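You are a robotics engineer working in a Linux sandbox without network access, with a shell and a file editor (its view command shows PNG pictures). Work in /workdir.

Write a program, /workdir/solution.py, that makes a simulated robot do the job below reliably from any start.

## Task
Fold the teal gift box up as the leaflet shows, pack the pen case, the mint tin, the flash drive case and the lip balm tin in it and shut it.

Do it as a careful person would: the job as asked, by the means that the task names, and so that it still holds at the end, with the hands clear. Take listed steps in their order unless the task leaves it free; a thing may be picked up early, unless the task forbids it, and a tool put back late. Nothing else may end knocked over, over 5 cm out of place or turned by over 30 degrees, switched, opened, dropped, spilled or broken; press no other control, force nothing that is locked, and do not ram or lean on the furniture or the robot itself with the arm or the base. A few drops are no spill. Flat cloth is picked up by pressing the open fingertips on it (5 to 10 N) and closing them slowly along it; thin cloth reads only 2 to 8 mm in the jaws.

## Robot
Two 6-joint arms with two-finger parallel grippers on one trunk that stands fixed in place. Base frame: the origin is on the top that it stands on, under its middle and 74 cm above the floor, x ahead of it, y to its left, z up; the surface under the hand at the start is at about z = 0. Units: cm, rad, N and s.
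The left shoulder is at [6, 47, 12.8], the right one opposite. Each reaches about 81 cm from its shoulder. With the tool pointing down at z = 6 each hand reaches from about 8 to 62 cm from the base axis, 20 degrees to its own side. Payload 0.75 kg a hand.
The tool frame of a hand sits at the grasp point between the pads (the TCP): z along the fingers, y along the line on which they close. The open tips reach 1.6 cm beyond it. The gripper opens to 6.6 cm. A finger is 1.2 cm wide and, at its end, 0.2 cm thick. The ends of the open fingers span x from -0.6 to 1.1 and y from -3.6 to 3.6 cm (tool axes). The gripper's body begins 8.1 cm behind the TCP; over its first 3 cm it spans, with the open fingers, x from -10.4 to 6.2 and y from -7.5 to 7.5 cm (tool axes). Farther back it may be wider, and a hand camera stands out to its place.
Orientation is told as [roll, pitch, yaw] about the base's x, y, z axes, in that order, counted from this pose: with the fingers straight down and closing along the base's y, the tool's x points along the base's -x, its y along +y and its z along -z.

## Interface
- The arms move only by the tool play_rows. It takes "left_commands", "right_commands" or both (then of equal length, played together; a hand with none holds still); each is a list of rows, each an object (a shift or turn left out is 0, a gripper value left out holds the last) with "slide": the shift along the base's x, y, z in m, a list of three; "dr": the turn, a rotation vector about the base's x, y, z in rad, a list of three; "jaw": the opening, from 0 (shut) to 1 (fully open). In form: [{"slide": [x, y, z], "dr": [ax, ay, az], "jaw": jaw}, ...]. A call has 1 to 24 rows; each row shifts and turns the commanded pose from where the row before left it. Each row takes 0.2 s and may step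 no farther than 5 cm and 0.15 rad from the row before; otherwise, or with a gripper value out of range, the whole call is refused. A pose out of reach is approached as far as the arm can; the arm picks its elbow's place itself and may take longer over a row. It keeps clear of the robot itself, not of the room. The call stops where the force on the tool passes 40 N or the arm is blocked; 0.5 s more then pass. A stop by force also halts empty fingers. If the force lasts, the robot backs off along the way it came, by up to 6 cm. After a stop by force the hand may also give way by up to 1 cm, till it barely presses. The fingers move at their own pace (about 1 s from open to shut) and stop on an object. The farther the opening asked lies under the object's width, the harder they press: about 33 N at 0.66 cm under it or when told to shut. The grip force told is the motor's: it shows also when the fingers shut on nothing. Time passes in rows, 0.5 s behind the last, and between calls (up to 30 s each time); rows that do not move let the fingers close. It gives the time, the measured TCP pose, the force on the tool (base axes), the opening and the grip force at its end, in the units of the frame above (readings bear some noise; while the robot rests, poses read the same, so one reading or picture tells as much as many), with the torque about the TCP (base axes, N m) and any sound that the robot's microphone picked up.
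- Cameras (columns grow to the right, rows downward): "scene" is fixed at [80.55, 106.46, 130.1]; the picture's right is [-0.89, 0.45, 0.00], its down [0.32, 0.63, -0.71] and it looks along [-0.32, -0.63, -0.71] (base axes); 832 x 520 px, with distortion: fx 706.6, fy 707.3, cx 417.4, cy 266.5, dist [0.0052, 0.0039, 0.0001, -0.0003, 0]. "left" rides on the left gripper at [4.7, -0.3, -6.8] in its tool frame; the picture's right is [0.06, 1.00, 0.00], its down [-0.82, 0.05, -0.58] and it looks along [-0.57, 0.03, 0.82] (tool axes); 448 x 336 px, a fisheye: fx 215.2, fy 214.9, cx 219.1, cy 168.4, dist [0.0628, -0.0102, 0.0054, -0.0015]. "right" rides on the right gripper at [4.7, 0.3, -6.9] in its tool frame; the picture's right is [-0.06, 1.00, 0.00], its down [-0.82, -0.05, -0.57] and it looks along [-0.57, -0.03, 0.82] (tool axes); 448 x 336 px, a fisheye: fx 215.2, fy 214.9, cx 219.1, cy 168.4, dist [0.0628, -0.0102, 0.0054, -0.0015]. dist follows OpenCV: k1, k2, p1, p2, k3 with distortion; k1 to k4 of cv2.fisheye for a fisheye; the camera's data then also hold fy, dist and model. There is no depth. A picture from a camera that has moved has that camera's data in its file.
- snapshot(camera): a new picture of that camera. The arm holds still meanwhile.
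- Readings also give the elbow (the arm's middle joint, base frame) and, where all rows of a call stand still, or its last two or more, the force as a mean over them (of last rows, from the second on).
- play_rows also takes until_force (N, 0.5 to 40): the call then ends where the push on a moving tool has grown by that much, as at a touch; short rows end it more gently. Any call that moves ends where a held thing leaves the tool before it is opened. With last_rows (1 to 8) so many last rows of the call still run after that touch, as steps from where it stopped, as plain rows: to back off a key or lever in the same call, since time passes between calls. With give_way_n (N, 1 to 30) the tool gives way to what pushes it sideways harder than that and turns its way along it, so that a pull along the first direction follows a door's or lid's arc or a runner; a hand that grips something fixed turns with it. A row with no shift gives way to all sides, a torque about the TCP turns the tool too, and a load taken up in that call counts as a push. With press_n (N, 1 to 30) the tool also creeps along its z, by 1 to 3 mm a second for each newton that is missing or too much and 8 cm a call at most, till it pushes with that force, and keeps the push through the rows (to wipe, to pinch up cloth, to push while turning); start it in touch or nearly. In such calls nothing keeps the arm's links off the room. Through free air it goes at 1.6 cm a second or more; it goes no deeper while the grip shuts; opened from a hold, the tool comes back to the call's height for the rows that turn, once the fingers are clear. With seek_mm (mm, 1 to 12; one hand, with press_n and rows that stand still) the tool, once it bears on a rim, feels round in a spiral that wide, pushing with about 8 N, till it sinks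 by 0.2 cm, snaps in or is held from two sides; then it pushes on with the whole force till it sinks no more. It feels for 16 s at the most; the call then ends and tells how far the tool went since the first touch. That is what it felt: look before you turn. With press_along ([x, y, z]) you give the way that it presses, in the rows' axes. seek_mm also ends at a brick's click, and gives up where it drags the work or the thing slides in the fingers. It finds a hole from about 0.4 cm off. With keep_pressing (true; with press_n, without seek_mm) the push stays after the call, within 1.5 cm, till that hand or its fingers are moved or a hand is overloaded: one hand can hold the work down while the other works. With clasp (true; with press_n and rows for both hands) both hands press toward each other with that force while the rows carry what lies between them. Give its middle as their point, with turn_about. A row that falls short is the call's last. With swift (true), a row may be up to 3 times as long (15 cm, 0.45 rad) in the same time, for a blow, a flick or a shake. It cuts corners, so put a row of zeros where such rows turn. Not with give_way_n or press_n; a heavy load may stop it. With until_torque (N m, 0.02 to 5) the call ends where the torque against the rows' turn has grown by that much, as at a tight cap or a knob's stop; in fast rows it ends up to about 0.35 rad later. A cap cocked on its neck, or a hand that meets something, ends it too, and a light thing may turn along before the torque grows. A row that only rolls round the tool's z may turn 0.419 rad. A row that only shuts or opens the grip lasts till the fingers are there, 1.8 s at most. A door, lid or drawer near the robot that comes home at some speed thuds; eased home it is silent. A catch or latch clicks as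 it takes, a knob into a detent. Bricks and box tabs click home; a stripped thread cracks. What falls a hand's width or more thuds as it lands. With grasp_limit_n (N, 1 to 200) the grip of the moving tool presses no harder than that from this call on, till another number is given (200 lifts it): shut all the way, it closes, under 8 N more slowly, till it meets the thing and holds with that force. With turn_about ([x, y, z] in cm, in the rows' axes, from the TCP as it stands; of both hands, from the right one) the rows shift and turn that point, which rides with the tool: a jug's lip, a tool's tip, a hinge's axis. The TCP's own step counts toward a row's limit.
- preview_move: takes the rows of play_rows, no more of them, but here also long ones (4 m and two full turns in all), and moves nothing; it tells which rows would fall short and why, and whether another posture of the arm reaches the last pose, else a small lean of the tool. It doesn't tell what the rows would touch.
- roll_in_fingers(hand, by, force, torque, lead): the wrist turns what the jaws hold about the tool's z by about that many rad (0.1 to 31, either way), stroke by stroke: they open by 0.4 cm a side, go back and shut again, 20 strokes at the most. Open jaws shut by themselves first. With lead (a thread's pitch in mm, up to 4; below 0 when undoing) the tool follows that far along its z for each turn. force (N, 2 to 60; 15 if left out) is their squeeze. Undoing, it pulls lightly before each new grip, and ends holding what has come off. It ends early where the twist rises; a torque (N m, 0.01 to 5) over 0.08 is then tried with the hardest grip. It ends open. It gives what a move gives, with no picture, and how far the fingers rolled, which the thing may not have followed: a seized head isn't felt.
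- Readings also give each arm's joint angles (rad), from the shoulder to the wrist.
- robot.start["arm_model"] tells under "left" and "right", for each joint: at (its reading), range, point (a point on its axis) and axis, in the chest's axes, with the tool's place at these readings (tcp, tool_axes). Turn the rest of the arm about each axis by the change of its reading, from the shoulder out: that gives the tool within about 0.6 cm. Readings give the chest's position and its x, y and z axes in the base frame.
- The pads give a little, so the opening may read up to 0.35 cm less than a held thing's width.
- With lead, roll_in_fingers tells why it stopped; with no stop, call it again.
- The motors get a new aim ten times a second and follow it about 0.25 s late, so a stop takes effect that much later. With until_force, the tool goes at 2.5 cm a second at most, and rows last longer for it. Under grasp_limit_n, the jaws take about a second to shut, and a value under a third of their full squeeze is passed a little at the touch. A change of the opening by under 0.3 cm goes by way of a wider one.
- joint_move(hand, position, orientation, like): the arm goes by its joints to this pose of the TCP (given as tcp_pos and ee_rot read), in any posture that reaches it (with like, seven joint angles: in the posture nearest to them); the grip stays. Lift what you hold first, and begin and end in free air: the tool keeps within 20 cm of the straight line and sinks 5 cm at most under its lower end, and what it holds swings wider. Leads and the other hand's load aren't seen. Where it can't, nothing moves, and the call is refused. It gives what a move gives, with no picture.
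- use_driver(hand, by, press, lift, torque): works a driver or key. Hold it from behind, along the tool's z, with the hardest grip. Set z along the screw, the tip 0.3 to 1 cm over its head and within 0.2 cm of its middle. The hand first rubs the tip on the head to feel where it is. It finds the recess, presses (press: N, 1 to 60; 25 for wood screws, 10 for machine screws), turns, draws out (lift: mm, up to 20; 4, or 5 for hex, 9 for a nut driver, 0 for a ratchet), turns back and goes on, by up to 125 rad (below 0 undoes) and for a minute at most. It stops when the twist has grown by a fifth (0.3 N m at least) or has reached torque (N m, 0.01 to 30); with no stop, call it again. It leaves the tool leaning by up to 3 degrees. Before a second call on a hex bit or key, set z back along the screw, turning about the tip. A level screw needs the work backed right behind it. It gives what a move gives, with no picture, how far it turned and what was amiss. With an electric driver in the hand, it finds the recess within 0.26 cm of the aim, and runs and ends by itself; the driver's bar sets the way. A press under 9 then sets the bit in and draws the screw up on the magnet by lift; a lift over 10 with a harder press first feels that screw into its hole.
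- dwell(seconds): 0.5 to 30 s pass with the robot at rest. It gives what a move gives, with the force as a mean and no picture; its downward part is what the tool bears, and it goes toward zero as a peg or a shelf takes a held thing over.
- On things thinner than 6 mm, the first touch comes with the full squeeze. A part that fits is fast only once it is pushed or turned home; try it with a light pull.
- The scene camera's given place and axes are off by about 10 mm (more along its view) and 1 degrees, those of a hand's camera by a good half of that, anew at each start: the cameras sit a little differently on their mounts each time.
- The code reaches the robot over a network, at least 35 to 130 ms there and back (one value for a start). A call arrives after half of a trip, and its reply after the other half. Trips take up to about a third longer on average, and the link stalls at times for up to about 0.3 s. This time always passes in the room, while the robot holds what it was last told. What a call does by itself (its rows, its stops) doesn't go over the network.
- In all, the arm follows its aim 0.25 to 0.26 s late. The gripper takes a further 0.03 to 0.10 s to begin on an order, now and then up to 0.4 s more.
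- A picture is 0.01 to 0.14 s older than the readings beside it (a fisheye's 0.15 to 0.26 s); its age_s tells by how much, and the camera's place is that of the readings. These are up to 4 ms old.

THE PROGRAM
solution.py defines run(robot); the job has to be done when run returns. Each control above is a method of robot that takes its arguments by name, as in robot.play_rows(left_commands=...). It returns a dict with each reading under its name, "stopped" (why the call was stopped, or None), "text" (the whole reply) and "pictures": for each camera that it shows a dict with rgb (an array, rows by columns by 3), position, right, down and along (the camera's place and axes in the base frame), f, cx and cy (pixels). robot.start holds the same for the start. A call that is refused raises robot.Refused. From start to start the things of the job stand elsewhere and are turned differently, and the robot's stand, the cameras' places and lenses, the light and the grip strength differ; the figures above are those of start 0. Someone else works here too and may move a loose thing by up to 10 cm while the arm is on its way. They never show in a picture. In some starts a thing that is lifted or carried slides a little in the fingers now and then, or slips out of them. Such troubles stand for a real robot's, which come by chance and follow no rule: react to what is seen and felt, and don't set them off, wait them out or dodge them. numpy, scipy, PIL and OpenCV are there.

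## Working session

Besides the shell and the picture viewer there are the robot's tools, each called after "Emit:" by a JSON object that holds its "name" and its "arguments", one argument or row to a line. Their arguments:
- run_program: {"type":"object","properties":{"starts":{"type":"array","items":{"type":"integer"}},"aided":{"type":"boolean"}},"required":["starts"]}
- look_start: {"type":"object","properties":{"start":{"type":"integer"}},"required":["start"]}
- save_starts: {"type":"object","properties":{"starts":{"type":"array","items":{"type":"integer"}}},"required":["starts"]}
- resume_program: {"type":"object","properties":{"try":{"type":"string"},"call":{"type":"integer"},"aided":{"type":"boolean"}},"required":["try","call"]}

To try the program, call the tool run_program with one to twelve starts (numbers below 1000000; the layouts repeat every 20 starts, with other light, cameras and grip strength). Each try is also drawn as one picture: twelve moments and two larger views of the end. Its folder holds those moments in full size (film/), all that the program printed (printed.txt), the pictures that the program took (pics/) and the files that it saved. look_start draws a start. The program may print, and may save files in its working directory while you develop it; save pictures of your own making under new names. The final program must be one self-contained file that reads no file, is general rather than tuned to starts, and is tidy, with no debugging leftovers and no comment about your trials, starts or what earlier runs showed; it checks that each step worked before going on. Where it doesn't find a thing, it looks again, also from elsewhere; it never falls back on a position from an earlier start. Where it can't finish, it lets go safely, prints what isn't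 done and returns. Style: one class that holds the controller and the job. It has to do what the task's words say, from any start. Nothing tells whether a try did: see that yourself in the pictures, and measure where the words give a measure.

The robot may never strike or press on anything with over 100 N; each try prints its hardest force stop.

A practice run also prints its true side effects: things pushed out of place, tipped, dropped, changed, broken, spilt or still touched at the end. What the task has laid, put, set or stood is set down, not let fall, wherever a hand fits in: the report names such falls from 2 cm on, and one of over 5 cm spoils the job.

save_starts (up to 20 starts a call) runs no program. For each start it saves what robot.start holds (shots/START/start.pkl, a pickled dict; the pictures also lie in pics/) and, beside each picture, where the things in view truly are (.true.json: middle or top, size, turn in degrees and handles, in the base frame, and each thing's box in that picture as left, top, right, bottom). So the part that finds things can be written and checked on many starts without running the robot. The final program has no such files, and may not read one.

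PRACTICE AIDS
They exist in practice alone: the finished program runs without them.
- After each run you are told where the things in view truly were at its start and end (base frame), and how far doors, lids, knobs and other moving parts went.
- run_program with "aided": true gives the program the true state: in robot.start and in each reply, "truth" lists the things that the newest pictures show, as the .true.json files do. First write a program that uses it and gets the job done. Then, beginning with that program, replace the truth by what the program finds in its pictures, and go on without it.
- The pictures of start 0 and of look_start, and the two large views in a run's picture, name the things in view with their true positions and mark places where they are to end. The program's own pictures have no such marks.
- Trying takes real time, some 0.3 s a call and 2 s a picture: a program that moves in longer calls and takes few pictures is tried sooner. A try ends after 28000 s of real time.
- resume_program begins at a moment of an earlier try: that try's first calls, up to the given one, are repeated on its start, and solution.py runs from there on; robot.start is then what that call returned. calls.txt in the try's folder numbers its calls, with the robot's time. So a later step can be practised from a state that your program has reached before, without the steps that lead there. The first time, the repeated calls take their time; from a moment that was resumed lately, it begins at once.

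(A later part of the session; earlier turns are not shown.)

Emit:
{"name": "run_program", "arguments": {
  "starts": [29,40,43,47],
  "aided": true
}}

```text
start 29: the program ran to its end; ended at 1673 s after 968 calls; force stops 0; side effects: none; picture: runs/082_start29/film.png
truly, at the start (base frame, cm): teal gift box middle [20.0, -17.0, 0.2], turned 90.0 degrees; pen case middle [12.1, 31.6, 1.4], turned 13.0 degrees; teal gift box inside top [19.8, -17.0, 0.3], turned 90.0 degrees; mint tin middle [9.6, 23.3, 1.3], turned 13.0 degrees; flash drive case middle [18.0, 25.2, 1.4], turned 13.0 degrees; lip balm tin middle [15.4, 16.8, 1.4], turned 13.0 degrees; teal gift box right front ear middle [29.7, -5.0, 0.2], turned to -0.0 degrees (shut 90.0, open 0.0); teal gift box right side middle [20.0, -5.0, 0.2], turned to 0.0 degrees (shut 90.0, open 0.0); teal gift box front wall middle [29.5, -17.0, 0.2], turned to -0.0 degrees (shut 90.0, open 0.0); teal gift box wall top middle [32.2, -17.0, 0.2], turned to -0.0 degrees (shut 90.0, open 0.0); teal gift box inner wall middle [34.8, -17.0, 0.2], turned to 0.0 degrees (shut 90.0, open 0.0); teal gift box right back ear middle [10.5, -5.0, 0.2], turned to 0.0 degrees (shut 90.0, open 0.0); teal gift box back wall middle [10.4, -17.0, 0.2], turned to -0.0 degrees (shut 90.0, open 0.0); teal gift box left front ear middle [29.7, -29.0, 0.2], turned to -0.0 degrees (shut 90.0, open 0.0); teal gift box left side middle [20.0, -29.0, 0.2], turned to 0.0 degrees (shut 90.0, open 0.0); teal gift box right lid wing middle [1.2, -6.0, 0.2], turned to 0.0 degrees (shut 90.0, open 0.0)
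truly, at the end (base frame, cm): teal gift box inside top [30.9, -14.2, 0.3], turned 87.0 degrees; teal gift box left side middle [30.7, -23.7, 2.5], turned to 91.3 degrees (shut 90.0, open 0.0); teal gift box left lid wing middle [30.2, -23.1, 2.7], turned to 96.9 degrees (shut 90.0, open 0.0); gift tray middle [13.9, 23.8, 0.6], turned 13.0 degrees; teal gift box lid middle [30.4, -14.1, 4.5], turned to 95.3 degrees (shut 90.0, open 0.0); teal gift box wall top middle [37.9, -14.5, 4.9], turned to 77.0 degrees (shut 90.0, open 0.0); teal gift box inner wall middle [37.6, -14.5, 2.7], turned to 102.0 degrees (shut 90.0, open 0.0); teal gift box lid flap middle [37.1, -14.4, 2.3], turned to 84.4 degrees (shut 90.0, open 0.0); teal gift box front wall middle [38.3, -14.5, 2.5], turned to 89.6 degrees (shut 90.0, open 0.0); teal gift box back wall middle [23.8, -13.8, 2.5], turned to 87.5 degrees (shut 90.0, open 0.0); teal gift box right lid wing middle [31.0, -5.1, 2.7], turned to 95.0 degrees (shut 90.0, open 0.0); teal gift box right side middle [31.6, -4.5, 2.5], turned to 89.7 degrees (shut 90.0, open 0.0)
truly, parts that move: teal gift box right front ear turns from 90 (shut) to 0 (open) degrees: -0 at the start, -41.8 to 157 on the way, 89.6 at the end; teal gift box right side turns from 90 (shut) to 0 (open) degrees: 0 at the start, 0 to 152.1 on the way, 89.7 at the end; teal gift box front wall turns from 90 (shut) to 0 (open) degrees: -0 at the start, -0.3 to 90.7 on the way, 89.6 at the end; teal gift box wall top turns from 90 (shut) to 0 (open) degrees: -0 at the start, -0.7 to 79.5 on the way, 77 at the end; teal gift box inner wall turns from 90 (shut) to 0 (open) degrees: 0 at the start, 0 to 140.3 on the way, 102 at the end; teal gift box right back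 ear turns from 90 (shut) to 0 (open) degrees: 0 at the start, -42.3 to 155.6 on the way, 89.6 at the end; teal gift box back wall turns from 90 (shut) to 0 (open) degrees: -0 at the start, -0.7 to 90.5 on the way, 87.5 at the end; teal gift box left front ear turns from 90 (shut) to 0 (open) degrees: -0 at the start, -55.2 to 156.1 on the way, 89.6 at the end
Trying to roll the front wall in: the tabs did not click home.
Trying to pack the lip balm tin: a finger came down on the lip balm tin.
The box is folded, packed and shut.

start 40: the program ran to its end; ended at 1585 s after 934 calls; force stops 0; side effects: none; picture: runs/082_start40/film.png
truly, at the start (base frame, cm): teal gift box middle [30.0, -12.0, 0.2], turned 90.0 degrees; pen case middle [23.4, 33.9, 1.4], turned -22.0 degrees; teal gift box inside top [29.8, -12.0, 0.3], turned 90.0 degrees; mint tin middle [16.7, 28.5, 1.3], turned -22.0 degrees; flash drive case middle [24.7, 25.4, 1.4], turned -22.0 degrees; lip balm tin middle [17.9, 19.8, 1.4], turned -22.0 degrees; teal gift box right side middle [30.0, 0.0, 0.2], turned to 0.0 degrees (shut 90.0, open 0.0); teal gift box right back ear middle [20.5, 0.0, 0.2], turned to 0.0 degrees (shut 90.0, open 0.0); teal gift box right front ear middle [39.7, 0.0, 0.2], turned to -0.0 degrees (shut 90.0, open 0.0); teal gift box back wall middle [20.4, -12.0, 0.2], turned to -0.0 degrees (shut 90.0, open 0.0); teal gift box front wall middle [39.5, -12.0, 0.2], turned to -0.0 degrees (shut 90.0, open 0.0); teal gift box wall top middle [42.2, -12.0, 0.2], turned to -0.0 degrees (shut 90.0, open 0.0); teal gift box right lid wing middle [11.2, -1.0, 0.2], turned to 0.0 degrees (shut 90.0, open 0.0); teal gift box inner wall middle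 [44.8, -12.0, 0.2], turned to 0.0 degrees (shut 90.0, open 0.0); teal gift box lid middle [11.4, -12.0, 0.2], turned to 0.0 degrees (shut 90.0, open 0.0); teal gift box left side middle [30.0, -24.0, 0.2], turned to 0.0 degrees (shut 90.0, open 0.0)
truly, at the end (base frame, cm): teal gift box inside top [30.5, -14.2, 0.3], turned 87.0 degrees; teal gift box left side middle [30.3, -23.8, 2.5], turned to 90.6 degrees (shut 90.0, open 0.0); teal gift box left lid wing middle [29.8, -23.1, 2.7], turned to 96.9 degrees (shut 90.0, open 0.0); gift tray middle [20.5, 26.5, 0.6], turned -22.0 degrees; teal gift box lid middle [30.0, -14.1, 4.5], turned to 95.3 degrees (shut 90.0, open 0.0); teal gift box wall top middle [37.5, -14.5, 4.9], turned to 77.4 degrees (shut 90.0, open 0.0); teal gift box inner wall middle [37.1, -14.5, 2.7], turned to 101.5 degrees (shut 90.0, open 0.0); teal gift box lid flap middle [36.7, -14.4, 2.3], turned to 84.4 degrees (shut 90.0, open 0.0); teal gift box front wall middle [37.9, -14.5, 2.5], turned to 89.5 degrees (shut 90.0, open 0.0); teal gift box back wall middle [23.4, -13.9, 2.5], turned to 87.5 degrees (shut 90.0, open 0.0); teal gift box right lid wing middle [30.6, -5.2, 2.8], turned to 97.3 degrees (shut 90.0, open 0.0); teal gift box right side middle [31.1, -4.5, 2.5], turned to 89.7 degrees (shut 90.0, open 0.0)
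truly, parts that move: teal gift box right side turns from 90 (shut) to 0 (open) degrees: 0 at the start, 0 to 148.4 on the way, 89.7 at the end; teal gift box right back ear turns from 90 (shut) to 0 (open) degrees: 0 at the start, -28.1 to 158.4 on the way, 89.7 at the end; teal gift box right front ear turns from 90 (shut) to 0 (open) degrees: -0 at the start, -27.8 to 154.8 on the way, 89.6 at the end; teal gift box back wall turns from 90 (shut) to 0 (open) degrees: -0 at the start, -0.6 to 90.5 on the way, 87.5 at the end; teal gift box front wall turns from 90 (shut) to 0 (open) degrees: -0 at the start, -0.2 to 90.7 on the way, 89.5 at the end; teal gift box wall top turns from 90 (shut) to 0 (open) degrees: -0 at the start, -0.4 to 79.9 on the way, 77.4 at the end; teal gift box right lid wing turns from 90 (shut) to 0 (open) degrees: 0 at the start, 0 to 164.3 on the way, 97.3 at the end; teal gift box inner wall turns from 90 (shut) to 0 (open) degrees: 0 at the start, 0 to 138.5 on the way, 101.5 at the end
Trying to roll the front wall in: the inner wall did not fold down behind the front wall.
The box is folded, packed and shut.

start 43: the program ran to its end; ended at 1739 s after 1007 calls; force stops 0; side effects: none; picture: runs/082_start43/film.png
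truly, at the start (base frame, cm): teal gift box middle [20.0, -17.0, 0.2], turned 90.0 degrees; pen case middle [22.4, 21.3, 1.4], turned -126.0 degrees; teal gift box inside top [19.8, -17.0, 0.3], turned 90.0 degrees; mint tin middle [18.9, 29.2, 1.3], turned -126.0 degrees; flash drive case middle [13.8, 22.3, 1.4], turned -126.0 degrees; lip balm tin middle [10.2, 30.3, 1.4], turned -126.0 degrees; teal gift box left front ear middle [29.7, -29.0, 0.2], turned to -0.0 degrees (shut 90.0, open 0.0); gift tray middle [16.0, 26.1, 0.6], turned -126.0 degrees; teal gift box left side middle [20.0, -29.0, 0.2], turned to 0.0 degrees (shut 90.0, open 0.0); teal gift box inner wall middle [34.8, -17.0, 0.2], turned to 0.0 degrees (shut 90.0, open 0.0); teal gift box wall top middle [32.2, -17.0, 0.2], turned to -0.0 degrees (shut 90.0, open 0.0); teal gift box front wall middle [29.5, -17.0, 0.2], turned to -0.0 degrees (shut 90.0, open 0.0); teal gift box left back ear middle [10.5, -29.0, 0.2], turned to 0.0 degrees (shut 90.0, open 0.0)
truly, at the end (base frame, cm): teal gift box inside top [30.8, -14.6, 0.3], turned 85.0 degrees; teal gift box left side middle [30.2, -24.2, 2.5], turned to 91.3 degrees (shut 90.0, open 0.0); teal gift box left lid wing middle [29.8, -23.6, 2.9], turned to 94.7 degrees (shut 90.0, open 0.0); gift tray middle [16.0, 26.0, 0.6], turned -126.0 degrees; teal gift box lid middle [30.3, -14.6, 4.7], turned to 94.1 degrees (shut 90.0, open 0.0); teal gift box wall top middle [37.8, -15.2, 4.9], turned to 76.8 degrees (shut 90.0, open 0.0); teal gift box inner wall middle [37.5, -15.2, 2.7], turned to 102.1 degrees (shut 90.0, open 0.0); teal gift box lid flap middle [37.0, -15.1, 2.6], turned to 85.6 degrees (shut 90.0, open 0.0); teal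 gift box front wall middle [38.2, -15.2, 2.5], turned to 89.6 degrees (shut 90.0, open 0.0); teal gift box back wall middle [23.8, -14.0, 2.5], turned to 87.4 degrees (shut 90.0, open 0.0); teal gift box right lid wing middle [31.3, -5.6, 2.9], turned to 94.5 degrees (shut 90.0, open 0.0); teal gift box right side middle [31.8, -5.0, 2.5], turned to 89.6 degrees (shut 90.0, open 0.0)
truly, parts that move: teal gift box left front ear turns from 90 (shut) to 0 (open) degrees: -0 at the start, -54.5 to 154.9 on the way, 89.6 at the end; teal gift box left side turns from 90 (shut) to 0 (open) degrees: 0 at the start, 0 to 155.6 on the way, 91.3 at the end; teal gift box inner wall turns from 90 (shut) to 0 (open) degrees: 0 at the start, 0 to 140 on the way, 102.1 at the end; teal gift box wall top turns from 90 (shut) to 0 (open) degrees: -0 at the start, -0 to 79.4 on the way, 76.8 at the end; teal gift box front wall turns from 90 (shut) to 0 (open) degrees: -0 at the start, -0.3 to 90.7 on the way, 89.6 at the end; teal gift box left back ear turns from 90 (shut) to 0 (open) degrees: 0 at the start, -54.9 to 149.9 on the way, 89.5 at the end; teal gift box left lid wing turns from 90 (shut) to 0 (open) degrees: 0 at the start, 0 to 159.6 on the way, 94.7 at the end; teal gift box back wall turns from 90 (shut) to 0 (open) degrees: -0 at the start, -1 to 90.5 on the way, 87.4 at the end
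Trying to roll the front wall in: the tabs did not click home.
Trying to shut the box: a move ended early (stopped in row 24 (left hand): the arm was blocked (hand on the other arm); the commanded pose is now the measured one).
The box is folded, packed and shut.

start 47: the program ran to its end; ended at 1540 s after 886 calls; force stops 0; side effects: none; picture: runs/082_start47/film.png
truly, at the start (base frame, cm): teal gift box middle [20.0, -17.0, 0.2], turned 90.0 degrees; pen case middle [25.7, 21.1, 1.4], turned -97.0 degrees; teal gift box inside top [19.8, -17.0, 0.3], turned 90.0 degrees; mint tin middle [18.8, 26.3, 1.3], turned -97.0 degrees; flash drive case middle [17.7, 17.8, 1.4], turned -97.0 degrees; lip balm tin middle [10.6, 22.9, 1.4], turned -97.0 degrees; teal gift box right front ear middle [29.7, -5.0, 0.2], turned to -0.0 degrees (shut 90.0, open 0.0); teal gift box inner wall middle [34.8, -17.0, 0.2], turned to 0.0 degrees (shut 90.0, open 0.0); teal gift box wall top middle [32.2, -17.0, 0.2], turned to -0.0 degrees (shut 90.0, open 0.0); teal gift box front wall middle [29.5, -17.0, 0.2], turned to -0.0 degrees (shut 90.0, open 0.0); teal gift box right side middle [20.0, -5.0, 0.2], turned to 0.0 degrees (shut 90.0, open 0.0); gift tray middle [17.8, 22.1, 0.6], turned -97.0 degrees; teal gift box right back ear middle [10.5, -5.0, 0.2], turned to 0.0 degrees (shut 90.0, open 0.0); teal gift box left front ear middle [29.7, -29.0, 0.2], turned to -0.0 degrees (shut 90.0, open 0.0); teal gift box back wall middle [10.4, -17.0, 0.2], turned to -0.0 degrees (shut 90.0, open 0.0); teal gift box left side middle [20.0, -29.0, 0.2], turned to 0.0 degrees (shut 90.0, open 0.0)
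truly, at the end (base frame, cm): teal gift box inside top [30.5, -14.3, 0.3], turned 85.0 degrees; teal gift box left side middle [29.9, -23.8, 2.5], turned to 91.3 degrees (shut 90.0, open 0.0); teal gift box left lid wing middle [29.5, -23.2, 2.7], turned to 95.6 degrees (shut 90.0, open 0.0); gift tray middle [17.8, 22.1, 0.6], turned -97.0 degrees; teal gift box lid middle [30.0, -14.2, 4.5], turned to 95.3 degrees (shut 90.0, open 0.0); teal gift box wall top middle [37.5, -14.9, 4.9], turned to 77.0 degrees (shut 90.0, open 0.0); teal gift box inner wall middle [37.2, -14.8, 2.7], turned to 101.9 degrees (shut 90.0, open 0.0); teal gift box lid flap middle [36.7, -14.8, 2.3], turned to 84.4 degrees (shut 90.0, open 0.0); teal gift box front wall middle [37.9, -14.9, 2.5], turned to 89.6 degrees (shut 90.0, open 0.0); teal gift box back wall middle [23.5, -13.7, 2.5], turned to 87.5 degrees (shut 90.0, open 0.0); teal gift box right back ear middle [24.5, -6.7, 2.5], turned to 89.7 degrees (shut 90.0, open 0.0); teal gift box right lid wing middle [31.0, -5.2, 2.7], turned to 95.1 degrees (shut 90.0, open 0.0); teal gift box right side middle [31.5, -4.7, 2.5], turned to 89.7 degrees (shut 90.0, open 0.0)
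truly, parts that move: teal gift box right front ear turns from 90 (shut) to 0 (open) degrees: -0 at the start, -28.4 to 155.7 on the way, 89.6 at the end; teal gift box inner wall turns from 90 (shut) to 0 (open) degrees: 0 at the start, 0 to 134.2 on the way, 101.9 at the end; teal gift box wall top turns from 90 (shut) to 0 (open) degrees: -0 at the start, -0.5 to 79.4 on the way, 77 at the end; teal gift box front wall turns from 90 (shut) to 0 (open) degrees: -0 at the start, -0.3 to 90.6 on the way, 89.6 at the end; teal gift box right side turns from 90 (shut) to 0 (open) degrees: 0 at the start, 0 to 148.6 on the way, 89.7 at the end; teal gift box right back ear turns from 90 (shut) to 0 (open) degrees: 0 at the start, -28.8 to 152.9 on the way, 89.7 at the end; teal gift box left front ear turns from 90 (shut) to 0 (open) degrees: -0 at the start, -49.2 to 154.1 on the way, 89.6 at the end; teal gift box back wall turns from 90 (shut) to 0 (open) degrees: -0 at the start, -0.6 to 90.5 on the way, 87.5 at the end
The box is folded, packed and shut.
```

```bash
cd /workdir; W=260 ./Q 4
```

```text
## runs/082_start29: find_blank@0/0 sides@15/18 ears_far@81/168 ears_near@162/322 front@227/451 roll@293/584 wing_near@465/881 wing_far@523/989 flap@591/1109 raise_lid@637/1201 bring@680/1274 pen@698/1304 mint@738/1355 flash@783/1414 lip@828/1473 shut@904/1558 end@967/1672 
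399 TROUBLE the tabs did not click home
460   TXT ['heard: click, click']
845 TROUBLE a finger came down on the lip balm tin
968 final {'fe+': 90, 's+': 90, 'front': 90, 'top': 77, 'inner': 102, 'be+': 90, 'back': 88, 'fe-': 90, 's-': 91, 'w+': 95, 'be-': 90, 'w-': 97, 'lid': 95, 'flap': 84}
## runs/082_start40: find_blank@0/0 sides@15/18 ears_far@84/175 ears_near@164/324 front@229/453 roll@331/646 wing_near@449/836 wing_far@514/952 flap@597/1090 raise_lid@635/1155 bring@678/1231 pen@696/1260 mint@740/1314 flash@781/1374 lip@826/1421 shut@871/1471 end@933/1584 
362 TROUBLE the inner wall did not fold down behind the front wall
388 look r BAD 0.53/55 d [-0.15  0.06 -0.01] top=21~10(2) inner=92~10(77) ['front', 'top', 'base', 'inner']
388 look r BAD 0.14/-77 d [-1.64  0.09 -0.02] front=61~5(50) top=25~10(2) inner=96~10(77) ['base', 'fe-', 's-', 'top', 'front', 'inner']
444   TXT ['heard: click, click']
923 look r BAD 0.39/47 d [1.41 1.49 0.01] back=88~3(88) ['back', 'w+', 'base', 's-', 's+', 'lid']
934 final {'s+': 90, 'be+': 90, 'fe+': 90, 'back': 88, 'front': 90, 'top': 77, 'w+': 97, 'inner': 102, 'lid': 95, 's-': 91, 'fe-': 90, 'be-': 89, 'w-': 97, 'flap': 84}
## runs/082_start43: find_blank@0/0 sides@15/17 ears_far@83/174 ears_near@164/330 front@229/462 roll@295/593 wing_near@478/908 wing_far@546/1028 flap@630/1169 raise_lid@685/1272 bring@710/1318 pen@728/1349 mint@772/1400 flash@818/1456 lip@864/1511 shut@913/1576 end@1006/1738 
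410 TROUBLE the tabs did not click home
474   TXT ['heard: click, click']
933   TXT ['stopped in row 24 (left hand): the arm was blocked (hand on the other arm); the commanded pose is now the measured one']
933 TROUBLE a move ended early (stopped in row 24 (left hand): the arm was blocked (hand on the other arm); the commanded pose is now the measured one)
1007 final {'fe-': 90, 's-': 91, 'inner': 102, 'top': 77, 'front': 90, 'be-': 90, 'w-': 95, 'back': 87, 's+': 90, 'fe+': 90, 'be+': 89, 'lid': 94, 'w+': 94, 'flap': 86}
## runs/082_start47: find_blank@0/0 sides@15/19 ears_far@81/172 ears_near@162/325 front@227/455 roll@292/581 wing_near@360/696 wing_far@428/818 flap@512/969 raise_lid@575/1088 bring@618/1163 pen@636/1192 mint@680/1239 flash@731/1311 lip@779/1380 shut@822/1426 end@885/1539 
356   TXT ['heard: click, click']
875 look r BAD 0.55/219 d [0.48 1.62 0.06]  ['back', 'front', 'base', 'lid', 'top']
886 final {'fe+': 90, 'inner': 102, 'top': 77, 'front': 90, 's+': 90, 'be+': 90, 'fe-': 90, 'back': 88, 's-': 91, 'be-': 90, 'w-': 96, 'w+': 95, 'lid': 95, 'flap': 84}
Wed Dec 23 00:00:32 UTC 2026
```

```bash
cd /workdir; awk '/===== shut/{p=1} p' runs/082_start43/log.txt | cut -c1-200 | head -70
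```

```text
913 ===== shut 1576.9
918 look l  0.89/248 d [0.02 0.08 0.01]  
919 nudge  box[29.7, -14.8, 0.2, 88.0, 0]
921 choose 0.85 (90, 48, -90)
924 look l  0.94/358 d [0.03 0.14 0.01]  
925 hold_rim l e[ 0.  -0.1  0.4] F[-1  1  6] 
926 shut l e[-0. -0. -0.] F[ 7 -5 18] 
926 rim [3.9  8.62 5.01] [-0. -0. -0.] [ 7. -5. 18.] 4.0 
927 choose -0.41 (0, np.float64(12.0))
930 shut  back=90 be+=90 lid=51
930 half [-0.2  0.1  0.1] [-6. -5.  1.] 6.6 
931 choose 1.0 (150, 38, -90)
932 stop_behind  w+=95
933   TXT ['stopped in row 24 (left hand): the arm was blocked (hand on the other arm); the commanded pose is now the measured one']
933 TROUBLE a move ended early (stopped in row 24 (left hand): the arm was blocked (hand on the other arm); the commanded pose is now the measured one)
934 attempt   lid=37 box[30.7, -14.6, 0.2, 85.0, 0]
935 attempt   be-=88 lid=26 box[30.6, -14.9, 0.2, 85.0, 0]
945 locate   back=46
947 look r  0.91/410 d [-0.31  1.07  0.05] back=50~6(46) 
951 look l  0.90/390 d [-0.11  0.49 -0.01] back=47~2(46) lid=25~3(26) flap=63~3(76) 
952 choose 1.0 (90, 48, -90)
955 look l  0.93/346 d [ 0.1  -0.08  0.02] flap=63~3(76) 
956 hold_rim l e[ 0.  -0.1  0.4] F[1 0 4] 
957 shut l e[-0. -0. -0.] F[ 8 -6 17] 
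957 rim [3.93 8.54 4.97] [-0. -0. -0.] [ 8. -5. 17.] 3.99 
958 choose 0.31 (0, np.float64(0.0))
960 shut  inner=102 back=90 lid=51
960 half [-0.1  0.   0.1] [-4. -5.  1.] 6.57 
961 choose 1.0 (150, 38, -90)
965 stop_behind  box[30.6, -14.7, 0.2, 85.0, 0]
968 look l  0.81/143 d [-0.1  -0.03 -0.01] lid=54~3(51) flap=63~3(76) ['s-']
969 stop_behind  be-=90
971 shut  lid=60
971 61 [-0.   0.1  0.1] [-1.  1.  4.] 6.57 
972 shut  box[31.1, -14.7, 0.2, 85.0, 0]
972 62 [ 0.  -0.1 -0.1] [ 0. -0.  4.] 5.41 
973 shut  lid=62 flap=89 box[31.3, -14.7, 0.2, 85.0, 0]
973 63 [-0.1 -0.1 -0.1] [-4. -6. -0.] 4.89 
974 shut  back=87 lid=66 flap=100 box[31.1, -14.7, 0.2, 85.0, 0]
974 64 [-0.3  0.1 -0.1] [-0. -2.  3.] 4.37 
975 shut r e[-0.4  0.1 -0. ] F[-6 -7  1] back=84 be+=89 lid=71 flap=107
975 66 [-0.4  0.1 -0. ] [-6. -7.  1.] 3.95 
976 shut  lid=74 flap=110
976 69 [-0.3  0.1 -0.1] [-6. -6.  1.] 3.77 
977 shut  back=86 lid=78 flap=116 box[30.9, -14.6, 0.2, 85.0, 0]
977 73 [-0.3  0.1 -0.2] [-8. -7.  0.] 3.29 
978   TXT ['stopped in row 2 (right hand): the held thing left the tool; the commanded pose is now the measured one']
978 go on 1 {'left': array([-0.4, -3.7,  1.3]), 'right': array([-6.7, -5.8,  0.2])}
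979 play r e[-0.3  0.  -0.6] F[10  6  0] lid=82 flap=114
979 shut r e[-0.3  0.  -0.6] F[10  6  0] 
979 76 [-0.3  0.  -0.6] [9. 7. 0.] 3.16 
980 shut r e[-0.1 -0.  -0.8] F[ 4  4 -1] back=89 lid=83 flap=98
980 79 [-0.1 -0.  -0.8] [ 4.  4. -1.] 3.42 
981 shut r e[-0.2  0.  -0.7] F[6 6 1] lid=87 flap=92
981 83 [-0.2  0.  -0.7] [5. 6. 1.] 3.34 
982 shut r e[-0.3  0.  -0.7] F[5 6 2] top=77 lid=92 flap=88
982 87 [-0.3  0.  -0.7] [4. 7. 2.] 3.56 
983 shut r e[-0.3  0.  -0.6] F[4 6 3] lid=94 flap=86
983 90 [-0.3  0.  -0.6] [4. 6. 3.] 3.66 
984 attempt r e[-0.3  0.  -0.6] F[-2 -1 11] 
986 wait 
987 shut r e[-0.1  0.  -0.6] F[ 0  0 -4] back=87
988 wait 
996 look r  0.97/636 d [0.05 1.27 0.05] back=86~2(87) lid=94~2(94) 
1000 look l  0.94/366 d [ 0.2   0.19 -0.07] back=88~2(87) 
1006 ===== end 1738.7
1007 final {'fe-': 90, 's-': 91, 'inner': 102, 'top': 77, 'front': 90, 'be-': 90, 'w-': 95, 'back': 87, 's+': 90, 'fe+': 90, 'be+': 89, 'lid': 94, 'w+': 94, 'flap': 86}
```

```bash
cd /workdir; for s in 29 43; do echo "## $s"; awk '/===== roll/{p=1} /===== wing_near/{p=0} p' runs/082_start$s/log.txt | grep -v "wait $" | cut -c1-170; done
```

```text
## 29
293 ===== roll 584.0
299 look r  0.90/172 d [ 0.07 -0.31  0.09]  
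300 choose 0.7 (0, np.float64(-15.0))
303 look r  0.89/173 d [-0.06  0.11  0.03]  
305 clasp side- [ 0. -0. -0.] [-2. -1.  4.] 0.22 
306 make_room  box[30.0, -16.0, 0.2, 90.0, 0]
311 look r  0.95/175 d [ 0.12 -0.01  0.01]  
320 look l  0.94/508 d [ 0.01 -0.04  0.02]  
325 touch left 0.06 [ 0.4 -2.3  6.1]
326 roll l e[-0.1  0.2 -0.1] F[  4 -13  18] 
327 choose -0.01 (180, np.float64(-30.0))
329 tuck_inner  box[30.0, -15.8, 0.2, 90.0, 0]
331 look r  0.97/425 d [ 0.27 -0.01 -0.05]  
332 tuck_inner r e[ 0.3  0.  -0. ] F[14  3 -4] front=90
332 up [ 0.3  0.  -0. ] [14.  3. -4.] 6.6 
333 roll  fe+=92 box[29.7, -15.8, 0.1, 89.0, 0]
334 roll  top=3 inner=89
335 roll  top=5 inner=110
336   TXT ['stopped in row 2 (right hand): the held thing left the tool; the commanded pose is now the measured one']
336 go on 1 {'left': array([-1.8,  1.8, -0.4]), 'right': array([-4. , -2.5,  0.1])}
337 play l e[-0.6  0.3 -0.1] F[-4  5 20] r e[-0.4  0.2  0.2] F[3 2 5] fe+=89 front=85 top=6 inner=126 fe-=90 box[29.3, -15.9, 0.2, 88.0, 0]
337 roll r e[-0.4  0.2  0.2] F[3 2 5] 
338   TXT ['stopped in row 2 (right hand): the held thing left the tool; the commanded pose is now the measured one']
338 go on 1 {'left': array([-0.9,  1.7,  1.8]), 'right': array([-1.6, -0.8,  0. ])}
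339 play l e[-0.6  0.3 -0.1] F[ 0 -8 24] r e[-0.6  0.3  0. ] F[-2  0  8] front=91 top=11 inner=140
339 roll r e[-0.6  0.3  0. ] F[-2  0  8] 
340 roll r e[-0.7  0.3  0.3] F[-12  -6  11] top=24 inner=136
341 roll r e[-0.6  0.3  0.5] F[-11  -7  13] top=46 inner=127
343 roll  top=57 inner=122
343 pinched [ 0.  0. -0.] [-10.  -5.   3.] 0.82 
344 roll  top=58 inner=121 box[29.5, -15.9, 0.2, 89.0, 0]
345 choose 0.6 (90, 40, 0, np.float64(0.0))
346 press_tabs  box[29.6, -16.0, 0.3, 89.0, 1]
348 look l  0.96/497 d [ 0.37  0.1  -0.12]  
350 press_tabs  top=52 inner=123 box[29.8, -16.0, 0.2, 90.0, 0]
351 press_tabs  top=53
352 wait top=56 inner=121
352 press 10 1.03 [-0.2  0.1 -0. ] [ 1. -0. 12.] 0.0 
353 press_tabs l e[-0.2  0.1 -0.1] F[ 6 -6 18] top=58 inner=120
354 wait top=63 inner=115
354 press 16 0.96 [-0.2  0.1 -0.1] [ 6. -4. 17.] 0.0 
355 press_tabs l e[-0.3  0.1 -0.1] F[ 8 -8 21] top=65 inner=114
356 wait top=66 inner=113
356 press 21 0.96 [-0.3  0.2 -0.1] [ 6. -7. 20.] 0.0 
357 press_tabs l e[-0.3  0.2 -0.2] F[ 8 -7 24] 
358 wait top=69 inner=110
358 press 26 0.96 [-0.3  0.2 -0.2] [ 7. -6. 25.] 0.0 
359 press_tabs l e[-0.3  0.2 -0.2] F[ 3 -1 23] 
360 wait top=71 inner=109 box[29.6, -15.9, 0.2, 90.0, 0]
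360 press 30 0.95 [-0.3  0.2 -0.2] [ 5. -2. 23.] 0.0 
361 press_tabs l e[-0.3  0.2 -0.2] F[ 9 -7 32] 
362 wait top=72 inner=108
362 press 34 0.96 [-0.4  0.2 -0.2] [ 4.  1. 28.] 0.0 
363 press_tabs  top=67 inner=111 box[29.6, -15.9, 0.2, 91.0, 0]
366 press_tabs l e[0.1 0.1 0.4] F[0 0 2] top=55 inner=120 box[29.8, -15.9, 0.2, 90.0, 0]
367 press_tabs  top=61 inner=116
368 wait top=65 inner=112
368 press 10 1.09 [-0.1  0.2 -0.1] [ 4. -2. 11.] 0.0 
369 press_tabs l e[-0.2  0.2 -0.1] F[ 5 -6 16] top=66 inner=111
370 press 16 1.09 [-0.2  0.2 -0.1] [ 5. -4. 15.] 0.0 
371 press_tabs l e[-0.2  0.2 -0.2] F[ 4 -2 18] top=67 inner=110 box[29.7, -15.9, 0.2, 91.0, 0]
372 press 21 1.09 [-0.2  0.3 -0.2] [ 3. -1. 18.] 0.0 
373 press_tabs l e[-0.2  0.3 -0.2] F[ 5 -3 20] top=69 inner=109
374 press 26 1.09 [-0.2  0.3 -0.2] [ 5. -3. 21.] 0.0 
375 press_tabs l e[-0.2  0.3 -0.2] F[ 8 -6 28] 
376 press 30 1.08 [-0.2  0.3 -0.2] [ 7. -6. 27.] 0.0 
377 press_tabs l e[-0.2  0.3 -0.2] F[ 9 -7 29] 
378 press 34 1.1 [-0.2  0.3 -0.2] [ 9. -7. 30.] 0.0 
379 press_tabs  top=66 inner=111
382 press_tabs  top=58 inner=121 box[29.7, -15.7, 0.2, 91.0, 0]
383 press_tabs l e[ 0.1  0.1 -0.1] F[ 6 -5 14] top=59
384 wait top=66 inner=114
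384 press 10 0.9 [-0.1  0.1 -0.1] [-1.  2.  8.] 0.0 
385 press_tabs l e[-0.1  0.1 -0.1] F[ 5 -6 15] 
386 press 16 0.9 [-0.1  0.1 -0.1] [ 5. -5. 17.] 0.0 
387 press_tabs l e[-0.1  0.1 -0.2] F[ 7 -6 19] top=67 inner=113
388 press 21 0.91 [-0.1  0.1 -0.2] [ 5. -5. 18.] 0.0 
389 press_tabs l e[-0.1  0.1 -0.2] F[ 11 -11  22] top=68 inner=112
390 wait top=69 inner=111
390 press 26 0.91 [-0.1  0.2 -0.2] [10. -8. 23.] 0.0 
391 press_tabs l e[-0.1  0.2 -0.2] F[ 12 -13  27] box[29.5, -15.7, 0.2, 91.0, 0]
392 wait top=71 inner=109
392 press 30 0.91 [-0.1  0.2 -0.2] [ 12. -12.  26.] 0.0 
393 press_tabs l e[-0.1  0.2 -0.2] F[ 6 -5 26] 
394 press 34 0.91 [-0.2  0.2 -0.2] [ 7. -5. 27.] 0.0 
395 press_tabs l e[ 0.4 -0.  -0. ] F[ 1 -4 -3] top=70 inner=110
399 roll  front=52 top=40 inner=81 box[29.8, -15.7, 0.2, 91.0, 0]
399 TROUBLE the tabs did not click home
414 look r  0.90/535 d [-0.2   1.28  0.07] front=53~3(52) inner=74~9(81) ['fe-']
416 look l  0.91/503 d [-0.04  0.06 -0.09] top=70~10(40) ['fe+']
424 look l  0.83/508 d [ 0.   -0.05  0.01] top=76~9(40) ['fe+', 'fe-']
431 touch left -0.11 [-0.7 -2.5  7.1]
432 roll l e[-0.   0.1 -0. ] F[  3 -12  20] box[29.8, -15.7, 0.2, 90.0, 0]
433 choose 0.25 (180, np.float64(-30.0))
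437 look r  0.90/289 d [ 0.15  0.04 -0.07] front=51~2(52) top=59~9(40) inner=60~9(81) ['fe+', 'fe-']
438 tuck_inner  front=90
438 up [ 0.3 -0.  -0.1] [11.  3. -4.] 6.62 
439 roll  fe+=92 fe-=92 box[29.6, -15.6, 0.1, 90.0, 0]
440 roll r e[ 0.1 -0.2 -0.4] F[12  4  1] 
441 roll r e[-0.1 -0.2 -0.4] F[10  3  1] 
442 roll  fe+=91 front=86 top=46 inner=95 box[29.4, -15.7, 0.1, 89.0, 0]
443 roll  fe+=90 front=90 top=50 inner=108 fe-=90
444 roll  top=55 inner=115
445 roll r e[-0.4  0.1 -0.3] F[-3 -1  2] top=58 inner=119
447 roll  top=59 inner=121
447 pinched [ 0.  0. -0.] [-8. -3.  3.] 0.85 
448 roll  box[29.4, -15.8, 0.2, 90.0, 0]
449 choose 0.6 (90, 40, 0, np.float64(0.0))
450 press_tabs  top=60 inner=120
452 look l  0.95/498 d [ 0.28  0.08 -0.03]  
454 press_tabs  top=57 box[29.6, -16.0, 0.2, 91.0, 0]
455 press_tabs  top=62 inner=117
456 wait top=65 inner=115
456 press 10 0.96 [-0.2  0.1 -0.1] [ 2. -0. 11.] 0.01 
457   TXT ['stopped in row 1 (right hand): the held thing left the tool; the commanded pose is now the measured one']
457 go on 0 {'left': array([-2.3,  3.2,  2.7]), 'right': array([ 0.7, -0.5,  0.7])}
458 play l e[-0.2  0.1 -0.1] F[ 4 -2 14] 
458 press_tabs l e[-0.2  0.1 -0.1] F[ 4 -2 14] 
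459 wait top=72 inner=108
459 press 16 0.97 [-0.2  0.1 -0.2] [ 3. -3. 14.] 0.01 
460   TXT ['heard: click, click']
460 press_tabs l e[-0.3  0.  -0.3] F[ 7 -8 20] top=80 inner=101
461 press 21 0.97 [-0.3  0.1 -0.3] [ 4. -3. 20.] 0.01 
465 roll  top=78
## 43
295 ===== roll 593.9
296 slide l e[-0.2 -0.   0.4] F[-4  1 -4] 
301 look r  0.96/157 d [ 0.05 -0.32  0.02]  
302 choose 0.7 (0, np.float64(-15.0))
305 look r  0.92/159 d [ 0.05 -0.04  0.01]  
307 clasp side- [ 0.1 -0.1 -0.1] [0. 2. 4.] 0.18 box[22.7, -16.8, 0.2, 88.0, 0]
308 make_room  box[29.2, -16.5, 0.2, 90.0, 0]
313 look r  0.96/159 d [ 0.11  0.07 -0.02]  
322 look l  0.93/541 d [-0.05 -0.01 -0.02]  
327 touch left 0.05 [-0.5 -3.2  7. ]
328 roll l e[-0.1  0.1 -0.1] F[ 2 -7 20] 
329 choose -0.02 (180, np.float64(-30.0))
333 look r  0.95/570 d [0.23 0.25 0.04]  
334 tuck_inner  front=90
334 up [ 0.3 -0.1 -0.3] [12.  4. -4.] 6.58 
335 roll  box[28.9, -16.4, 0.1, 89.0, 0]
336 roll r e[-0.2 -0.3 -0.5] F[9 3 2] inner=94 top=4
337 roll r e[-0.3 -0.4 -0.6] F[6 1 0] inner=117 top=5 front=86
338   TXT ['stopped in row 2 (right hand): the held thing left the tool; the commanded pose is now the measured one']
338 go on 1 {'left': array([-0.1,  4.6, -0.3]), 'right': array([-6.1, -2.8,  2.4])}
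339 play l e[-0.6  0.1 -0.1] F[  0 -14  22] r e[-0.5 -0.  -0.5] F[ 5  1 -3] inner=133 top=7 front=88 fe+=90 box[28.6, -16.6, 0.2, 88.0, 0]
339 roll r e[-0.5 -0.  -0.5] F[ 5  1 -3] 
340   TXT ['stopped in row 2 (right hand): the held thing left the tool; the commanded pose is now the measured one']
340 go on 1 {'left': array([-0.5,  4.1,  1.3]), 'right': array([-4. , -0.8, -0.3])}
341   TXT ['stopped in row 2 (right hand): the held thing left the tool; the commanded pose is now the measured one']
341 go on 0 {'left': array([-0.8,  4.6, -1. ]), 'right': array([ 2.2,  2.8, -0.9])}
342   TXT ['stopped in row 2 (right hand): the held thing left the tool; the commanded pose is now the measured one']
342 go on 0 {'left': array([-1.3,  4.6, -0.3]), 'right': array([ 0.6, -0.1, -0.1])}
343   TXT ['stopped in row 2 (right hand): the held thing left the tool; the commanded pose is now the measured one']
343 go on 0 {'left': array([-1.6,  5.9,  2.9]), 'right': array([-0.8,  0.1,  2.1])}
344 play l e[-0.7  0.1 -0.1] F[  1 -10  20] r e[-0.6  0.2 -0.3] F[-3  1  6] inner=138 top=16 front=90 s+=90
344 play l e[-0.7  0.1 -0.1] F[  1 -10  20] r e[-0.6  0.2 -0.3] F[-3  1  6] 
344 play l e[-0.7  0.1 -0.1] F[  1 -10  20] r e[-0.6  0.2 -0.3] F[-3  1  6] 
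344 play l e[-0.7  0.1 -0.1] F[  1 -10  20] r e[-0.6  0.2 -0.3] F[-3  1  6] 
344 roll r e[-0.6  0.2 -0.3] F[-3  1  6] 
345 roll r e[-0.6  0.3  0.2] F[-11  -5   8] inner=133 top=30
346 roll r e[-0.6  0.3  0.3] F[-8 -6 13] inner=126 top=47
348 roll  inner=122 top=57 box[28.7, -16.5, 0.2, 89.0, 0]
348 pinched [ 0.  0. -0.] [-7. -4.  5.] 0.83 
349 roll  top=58
350 choose 0.6 (90, 40, 0, np.float64(0.0))
351 press_tabs  inner=121 box[28.9, -16.5, 0.2, 89.0, 0]
353 look l  0.96/388 d [0.34 0.03 0.02] front=92~4(91) 
355 press_tabs l e[-0.1 -0.1  0.4] F[ 0 -1  3] inner=123 top=52 box[29.1, -16.6, 0.2, 90.0, 0]
356 press_tabs  inner=122 top=55
357 wait inner=120 top=57
357 press 10 0.98 [-0.2 -0.  -0.1] [ 4. -3. 11.] 0.0 
358 press_tabs l e[-0.3 -0.  -0.1] F[ 7 -6 15] inner=118 top=61
359 wait inner=113 top=65
359 press 16 1.03 [-0.3 -0.  -0.1] [ 3. -2. 15.] 0.0 
360   TXT ['stopped in row 1 (right hand): the held thing left the tool; the commanded pose is now the measured one']
360 go on 0 {'left': array([-2.1,  4.1,  2.7]), 'right': array([-1.2, -0.7,  0.2])}
361   TXT ['stopped in row 1 (right hand): the held thing left the tool; the commanded pose is now the measured one']
361 go on 0 {'left': array([-2.6,  4. , -0.1]), 'right': array([ 1. , -0.3,  0. ])}
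362   TXT ['stopped in row 2 (right hand): the held thing left the tool; the commanded pose is now the measured one']
362 go on 0 {'left': array([-0.8,  2.4,  2.3]), 'right': array([-0.7,  0.1,  0.6])}
363 play l e[-0.4  0.  -0.1] F[ 3 -4 17] inner=116 top=64
363 play l e[-0.4  0.  -0.1] F[ 3 -4 17] 
363 play l e[-0.4  0.  -0.1] F[ 3 -4 17] 
363 press_tabs l e[-0.4  0.  -0.1] F[ 3 -4 17] 
364 wait inner=114 top=66
364 press 21 0.92 [-0.4  0.  -0.2] [ 4. -3. 19.] 0.0 
365 press_tabs l e[-0.4  0.  -0.2] F[ 7 -6 25] inner=112 top=67
366 wait inner=111 top=69 box[28.9, -16.6, 0.2, 90.0, 0]
366 press 26 0.91 [-0.4  0.  -0.2] [ 6. -4. 24.] 0.0 
367 press_tabs l e[-0.5  0.  -0.2] F[ 5 -4 26] 
368 wait fe-=90 inner=110 top=71
368 press 30 0.94 [-0.5  0.1 -0.2] [ 3. -1. 25.] 0.0 
369 press_tabs l e[-0.5  0.  -0.2] F[ 9 -9 31] 
370 wait inner=108 top=72
370 press 34 0.94 [-0.5  0.1 -0.3] [ 8. -7. 31.] 0.0 
371 press_tabs  inner=112 top=68 box[28.9, -16.5, 0.2, 91.0, 0]
374 press_tabs l e[-0.   0.   0.4] F[1 0 3] inner=121 top=56
375 press_tabs  inner=118 top=60
376 wait inner=114 top=64
376 press 10 1.04 [-0.2  0.1 -0.1] [ 2. -1. 10.] 0.0 
377 press_tabs l e[-0.2  0.1 -0.2] F[ 6 -7 16] inner=112 top=66
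378 wait inner=111 top=68
378 press 16 1.04 [-0.2  0.1 -0.2] [ 6. -7. 17.] 0.0 
379 press_tabs l e[-0.2  0.1 -0.2] F[ 3 -2 16] 
380 wait top=68
380 press 21 1.03 [-0.3  0.2 -0.2] [ 5. -3. 18.] 0.0 
381 press_tabs l e[-0.3  0.2 -0.2] F[ 7 -8 23] inner=109 top=69
382 wait inner=108 top=71
382 press 26 1.03 [-0.3  0.2 -0.2] [ 6. -5. 23.] 0.0 
383 press_tabs l e[-0.3  0.2 -0.2] F[ 8 -7 28] 
384 wait inner=107 top=72
384 press 30 1.03 [-0.3  0.2 -0.2] [ 8. -6. 28.] 0.0 
385 press_tabs l e[-0.3  0.2 -0.3] F[10 -9 29] 
386 press 34 1.03 [-0.3  0.2 -0.2] [ 8. -7. 29.] 0.0 
387 press_tabs  inner=111 top=67
390   TXT ['stopped in row 2 (right hand): the held thing left the tool; the commanded pose is now the measured one']
390 go on 1 {'left': array([-3.8,  4.1, -0.2]), 'right': array([-0.2, -0.2, -0.9])}
391 play l e[ 0.1 -0.   0.4] F[ 1 -1  2] inner=116 top=58 box[29.0, -16.4, 0.2, 90.0, 0]
391 press_tabs l e[ 0.1 -0.   0.4] F[ 1 -1  2] 
392   TXT ['stopped in row 1 (right hand): the held thing left the tool; the commanded pose is now the measured one']
392 go on 0 {'left': array([-1.4,  2.4,  1. ]), 'right': array([-1.5, -0.6,  1.3])}
393 play  inner=120 top=60
394 wait inner=110 top=67 box[28.8, -16.3, 0.2, 90.0, 0]
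394 press 10 1.27 [-0.1  0.  -0.1] [ 4. -2. 12.] 0.0 
395 press_tabs l e[-0.1  0.1 -0.1] F[ 6 -6 16] inner=112
396 wait inner=111 top=69
396 press 16 0.9 [-0.2  0.1 -0.2] [ 5. -5. 15.] 0.0 
397   TXT ['stopped in row 1 (right hand): the held thing left the tool; the commanded pose is now the measured one']
397 go on 0 {'left': array([-2.2,  4.5,  3.2]), 'right': array([-0.6, -0.4, -0.7])}
398 play l e[-0.2  0.1 -0.2] F[ 3  1 17] inner=112 top=68
398 press_tabs l e[-0.2  0.1 -0.2] F[ 3  1 17] 
399 press 21 0.88 [-0.2  0.1 -0.2] [ 3. -1. 20.] 0.0 
400 press_tabs l e[-0.2  0.1 -0.2] F[ 4 -2 22] top=69
401 wait inner=111
401 press 26 0.88 [-0.2  0.1 -0.2] [ 4. -2. 22.] 0.0 
402 press_tabs l e[-0.2  0.1 -0.2] F[ 5 -3 28] inner=110 top=70
403 press 30 0.89 [-0.3  0.1 -0.2] [ 4. -2. 26.] 0.0 
404 press_tabs l e[-0.3  0.1 -0.2] F[ 12 -10  28] 
405 wait box[28.6, -16.2, 0.2, 90.0, 0]
405 press 34 0.89 [-0.3  0.1 -0.2] [  9. -10.  31.] 0.0 
408 press_tabs  inner=111 top=69 be-=87
410 roll  inner=81 top=39 front=52 fe+=88 box[28.8, -16.4, 0.2, 90.0, 0]
410 TROUBLE the tabs did not click home
425 look r  0.88/526 d [-0.42  1.32  0.04] front=52~3(52) top=50~10(39) inner=71~9(81) ['fe-']
427 look l  0.90/492 d [-0.04  0.13 -0.04] top=73~10(39) inner=71~9(81) ['fe+']
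435 look l  0.82/495 d [-0.02  0.01 -0.09] front=41~4(52) top=83~9(39) inner=71~9(81) ['fe-', 's+', 'fe+']
441 touch left -0.11 [-0.7  4.7  5.5]
442 roll l e[-0.1  0.  -0.1] F[ 3 -7 20] 
443 choose 0.25 (180, np.float64(-30.0))
447 look r  0.83/163 d [ 0.37 -0.02  0.04] front=50~2(52) top=83~9(39) inner=71~9(81) ['top', 'inner', 'front']
448 tuck_inner r e[ 0.4 -0.  -0.1] F[12  3 -5] front=90 fe+=90 box[28.7, -16.2, 0.1, 90.0, 0]
448 up [ 0.4 -0.  -0.1] [12.  3. -5.] 6.63 
449 roll  fe-=91 front=90 s+=89 fe+=92 box[28.3, -16.3, 0.1, 90.0, 0]
450 roll r e[-0.  -0.3 -0.4] F[11  3  0] 
451 roll r e[-0.2 -0.3 -0.4] F[10  2  0] 
452   TXT ['stopped in row 2 (right hand): the held thing left the tool; the commanded pose is now the measured one']
452 go on 1 {'left': array([-0.7,  0.5,  3.1]), 'right': array([-3.5, -1.9, -0.2])}
453 play l e[-0.7  0.  -0.1] F[ -1 -13  24] r e[-0.3 -0.1 -0.6] F[11  5 -4] inner=98 top=47 front=88 fe+=90 box[28.1, -16.4, 0.1, 89.0, 0]
453 roll r e[-0.3 -0.1 -0.6] F[11  5 -4] 
454 roll r e[-0.4 -0.  -0.2] F[7 1 1] fe-=90 inner=107 top=52
455   TXT ['stopped in row 2 (right hand): the held thing left the tool; the commanded pose is now the measured one']
455 go on 1 {'left': array([-2.2,  2.7,  5.1]), 'right': array([-0.6, -0.6,  0.8])}
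456 play l e[-0.8  0.1 -0.1] F[  1 -15  20] r e[-0.5  0.1 -0.3] F[7 5 0] inner=115 top=55 front=90
456 roll r e[-0.5  0.1 -0.3] F[7 5 0] 
457 roll r e[-0.5  0.1 -0.1] F[-6 -1  1] inner=117 top=56
459 roll  inner=121 top=59
459 pinched [ 0. -0. -0.] [-6. -1. -1.] 0.85 
460 roll  top=60
461 choose 0.63 (90, 30, 0, np.float64(0.0))
462 press_tabs  inner=120
464 look l  0.91/377 d [ 0.36  0.24 -0.01]  
466 press_tabs l e[ 0.  -0.1  0.4] F[ 1 -1  2] box[28.3, -16.5, 0.2, 89.0, 0]
467 press_tabs l e[-0.1 -0.  -0.1] F[ 7 -7 15] inner=116 top=63
468 wait inner=115 top=65
468 press 10 0.91 [-0.1 -0.  -0.2] [ 4. -5. 13.] 0.0 
469 press_tabs l e[-0.1 -0.  -0.2] F[  8 -10  18] 
470 wait inner=113 top=67 box[28.3, -16.5, 0.2, 90.0, 0]
470 press 16 0.91 [-0.1 -0.  -0.2] [ 7. -7. 17.] 0.0 
471 press_tabs l e[-0.1  0.  -0.2] F[ 6 -7 19] 
472 wait inner=105 top=76
472 press 21 0.92 [-0.2  0.1 -0.3] [ 5. -6. 18.] 0.0 
473 press_tabs l e[-0.3  0.1 -0.3] F[ 5 -6 18] inner=101 top=79
474   TXT ['heard: click, click']
474 press 26 0.92 [-0.3  0.1 -0.3] [ 3. -2. 20.] 0.0 
478 roll  top=78
```

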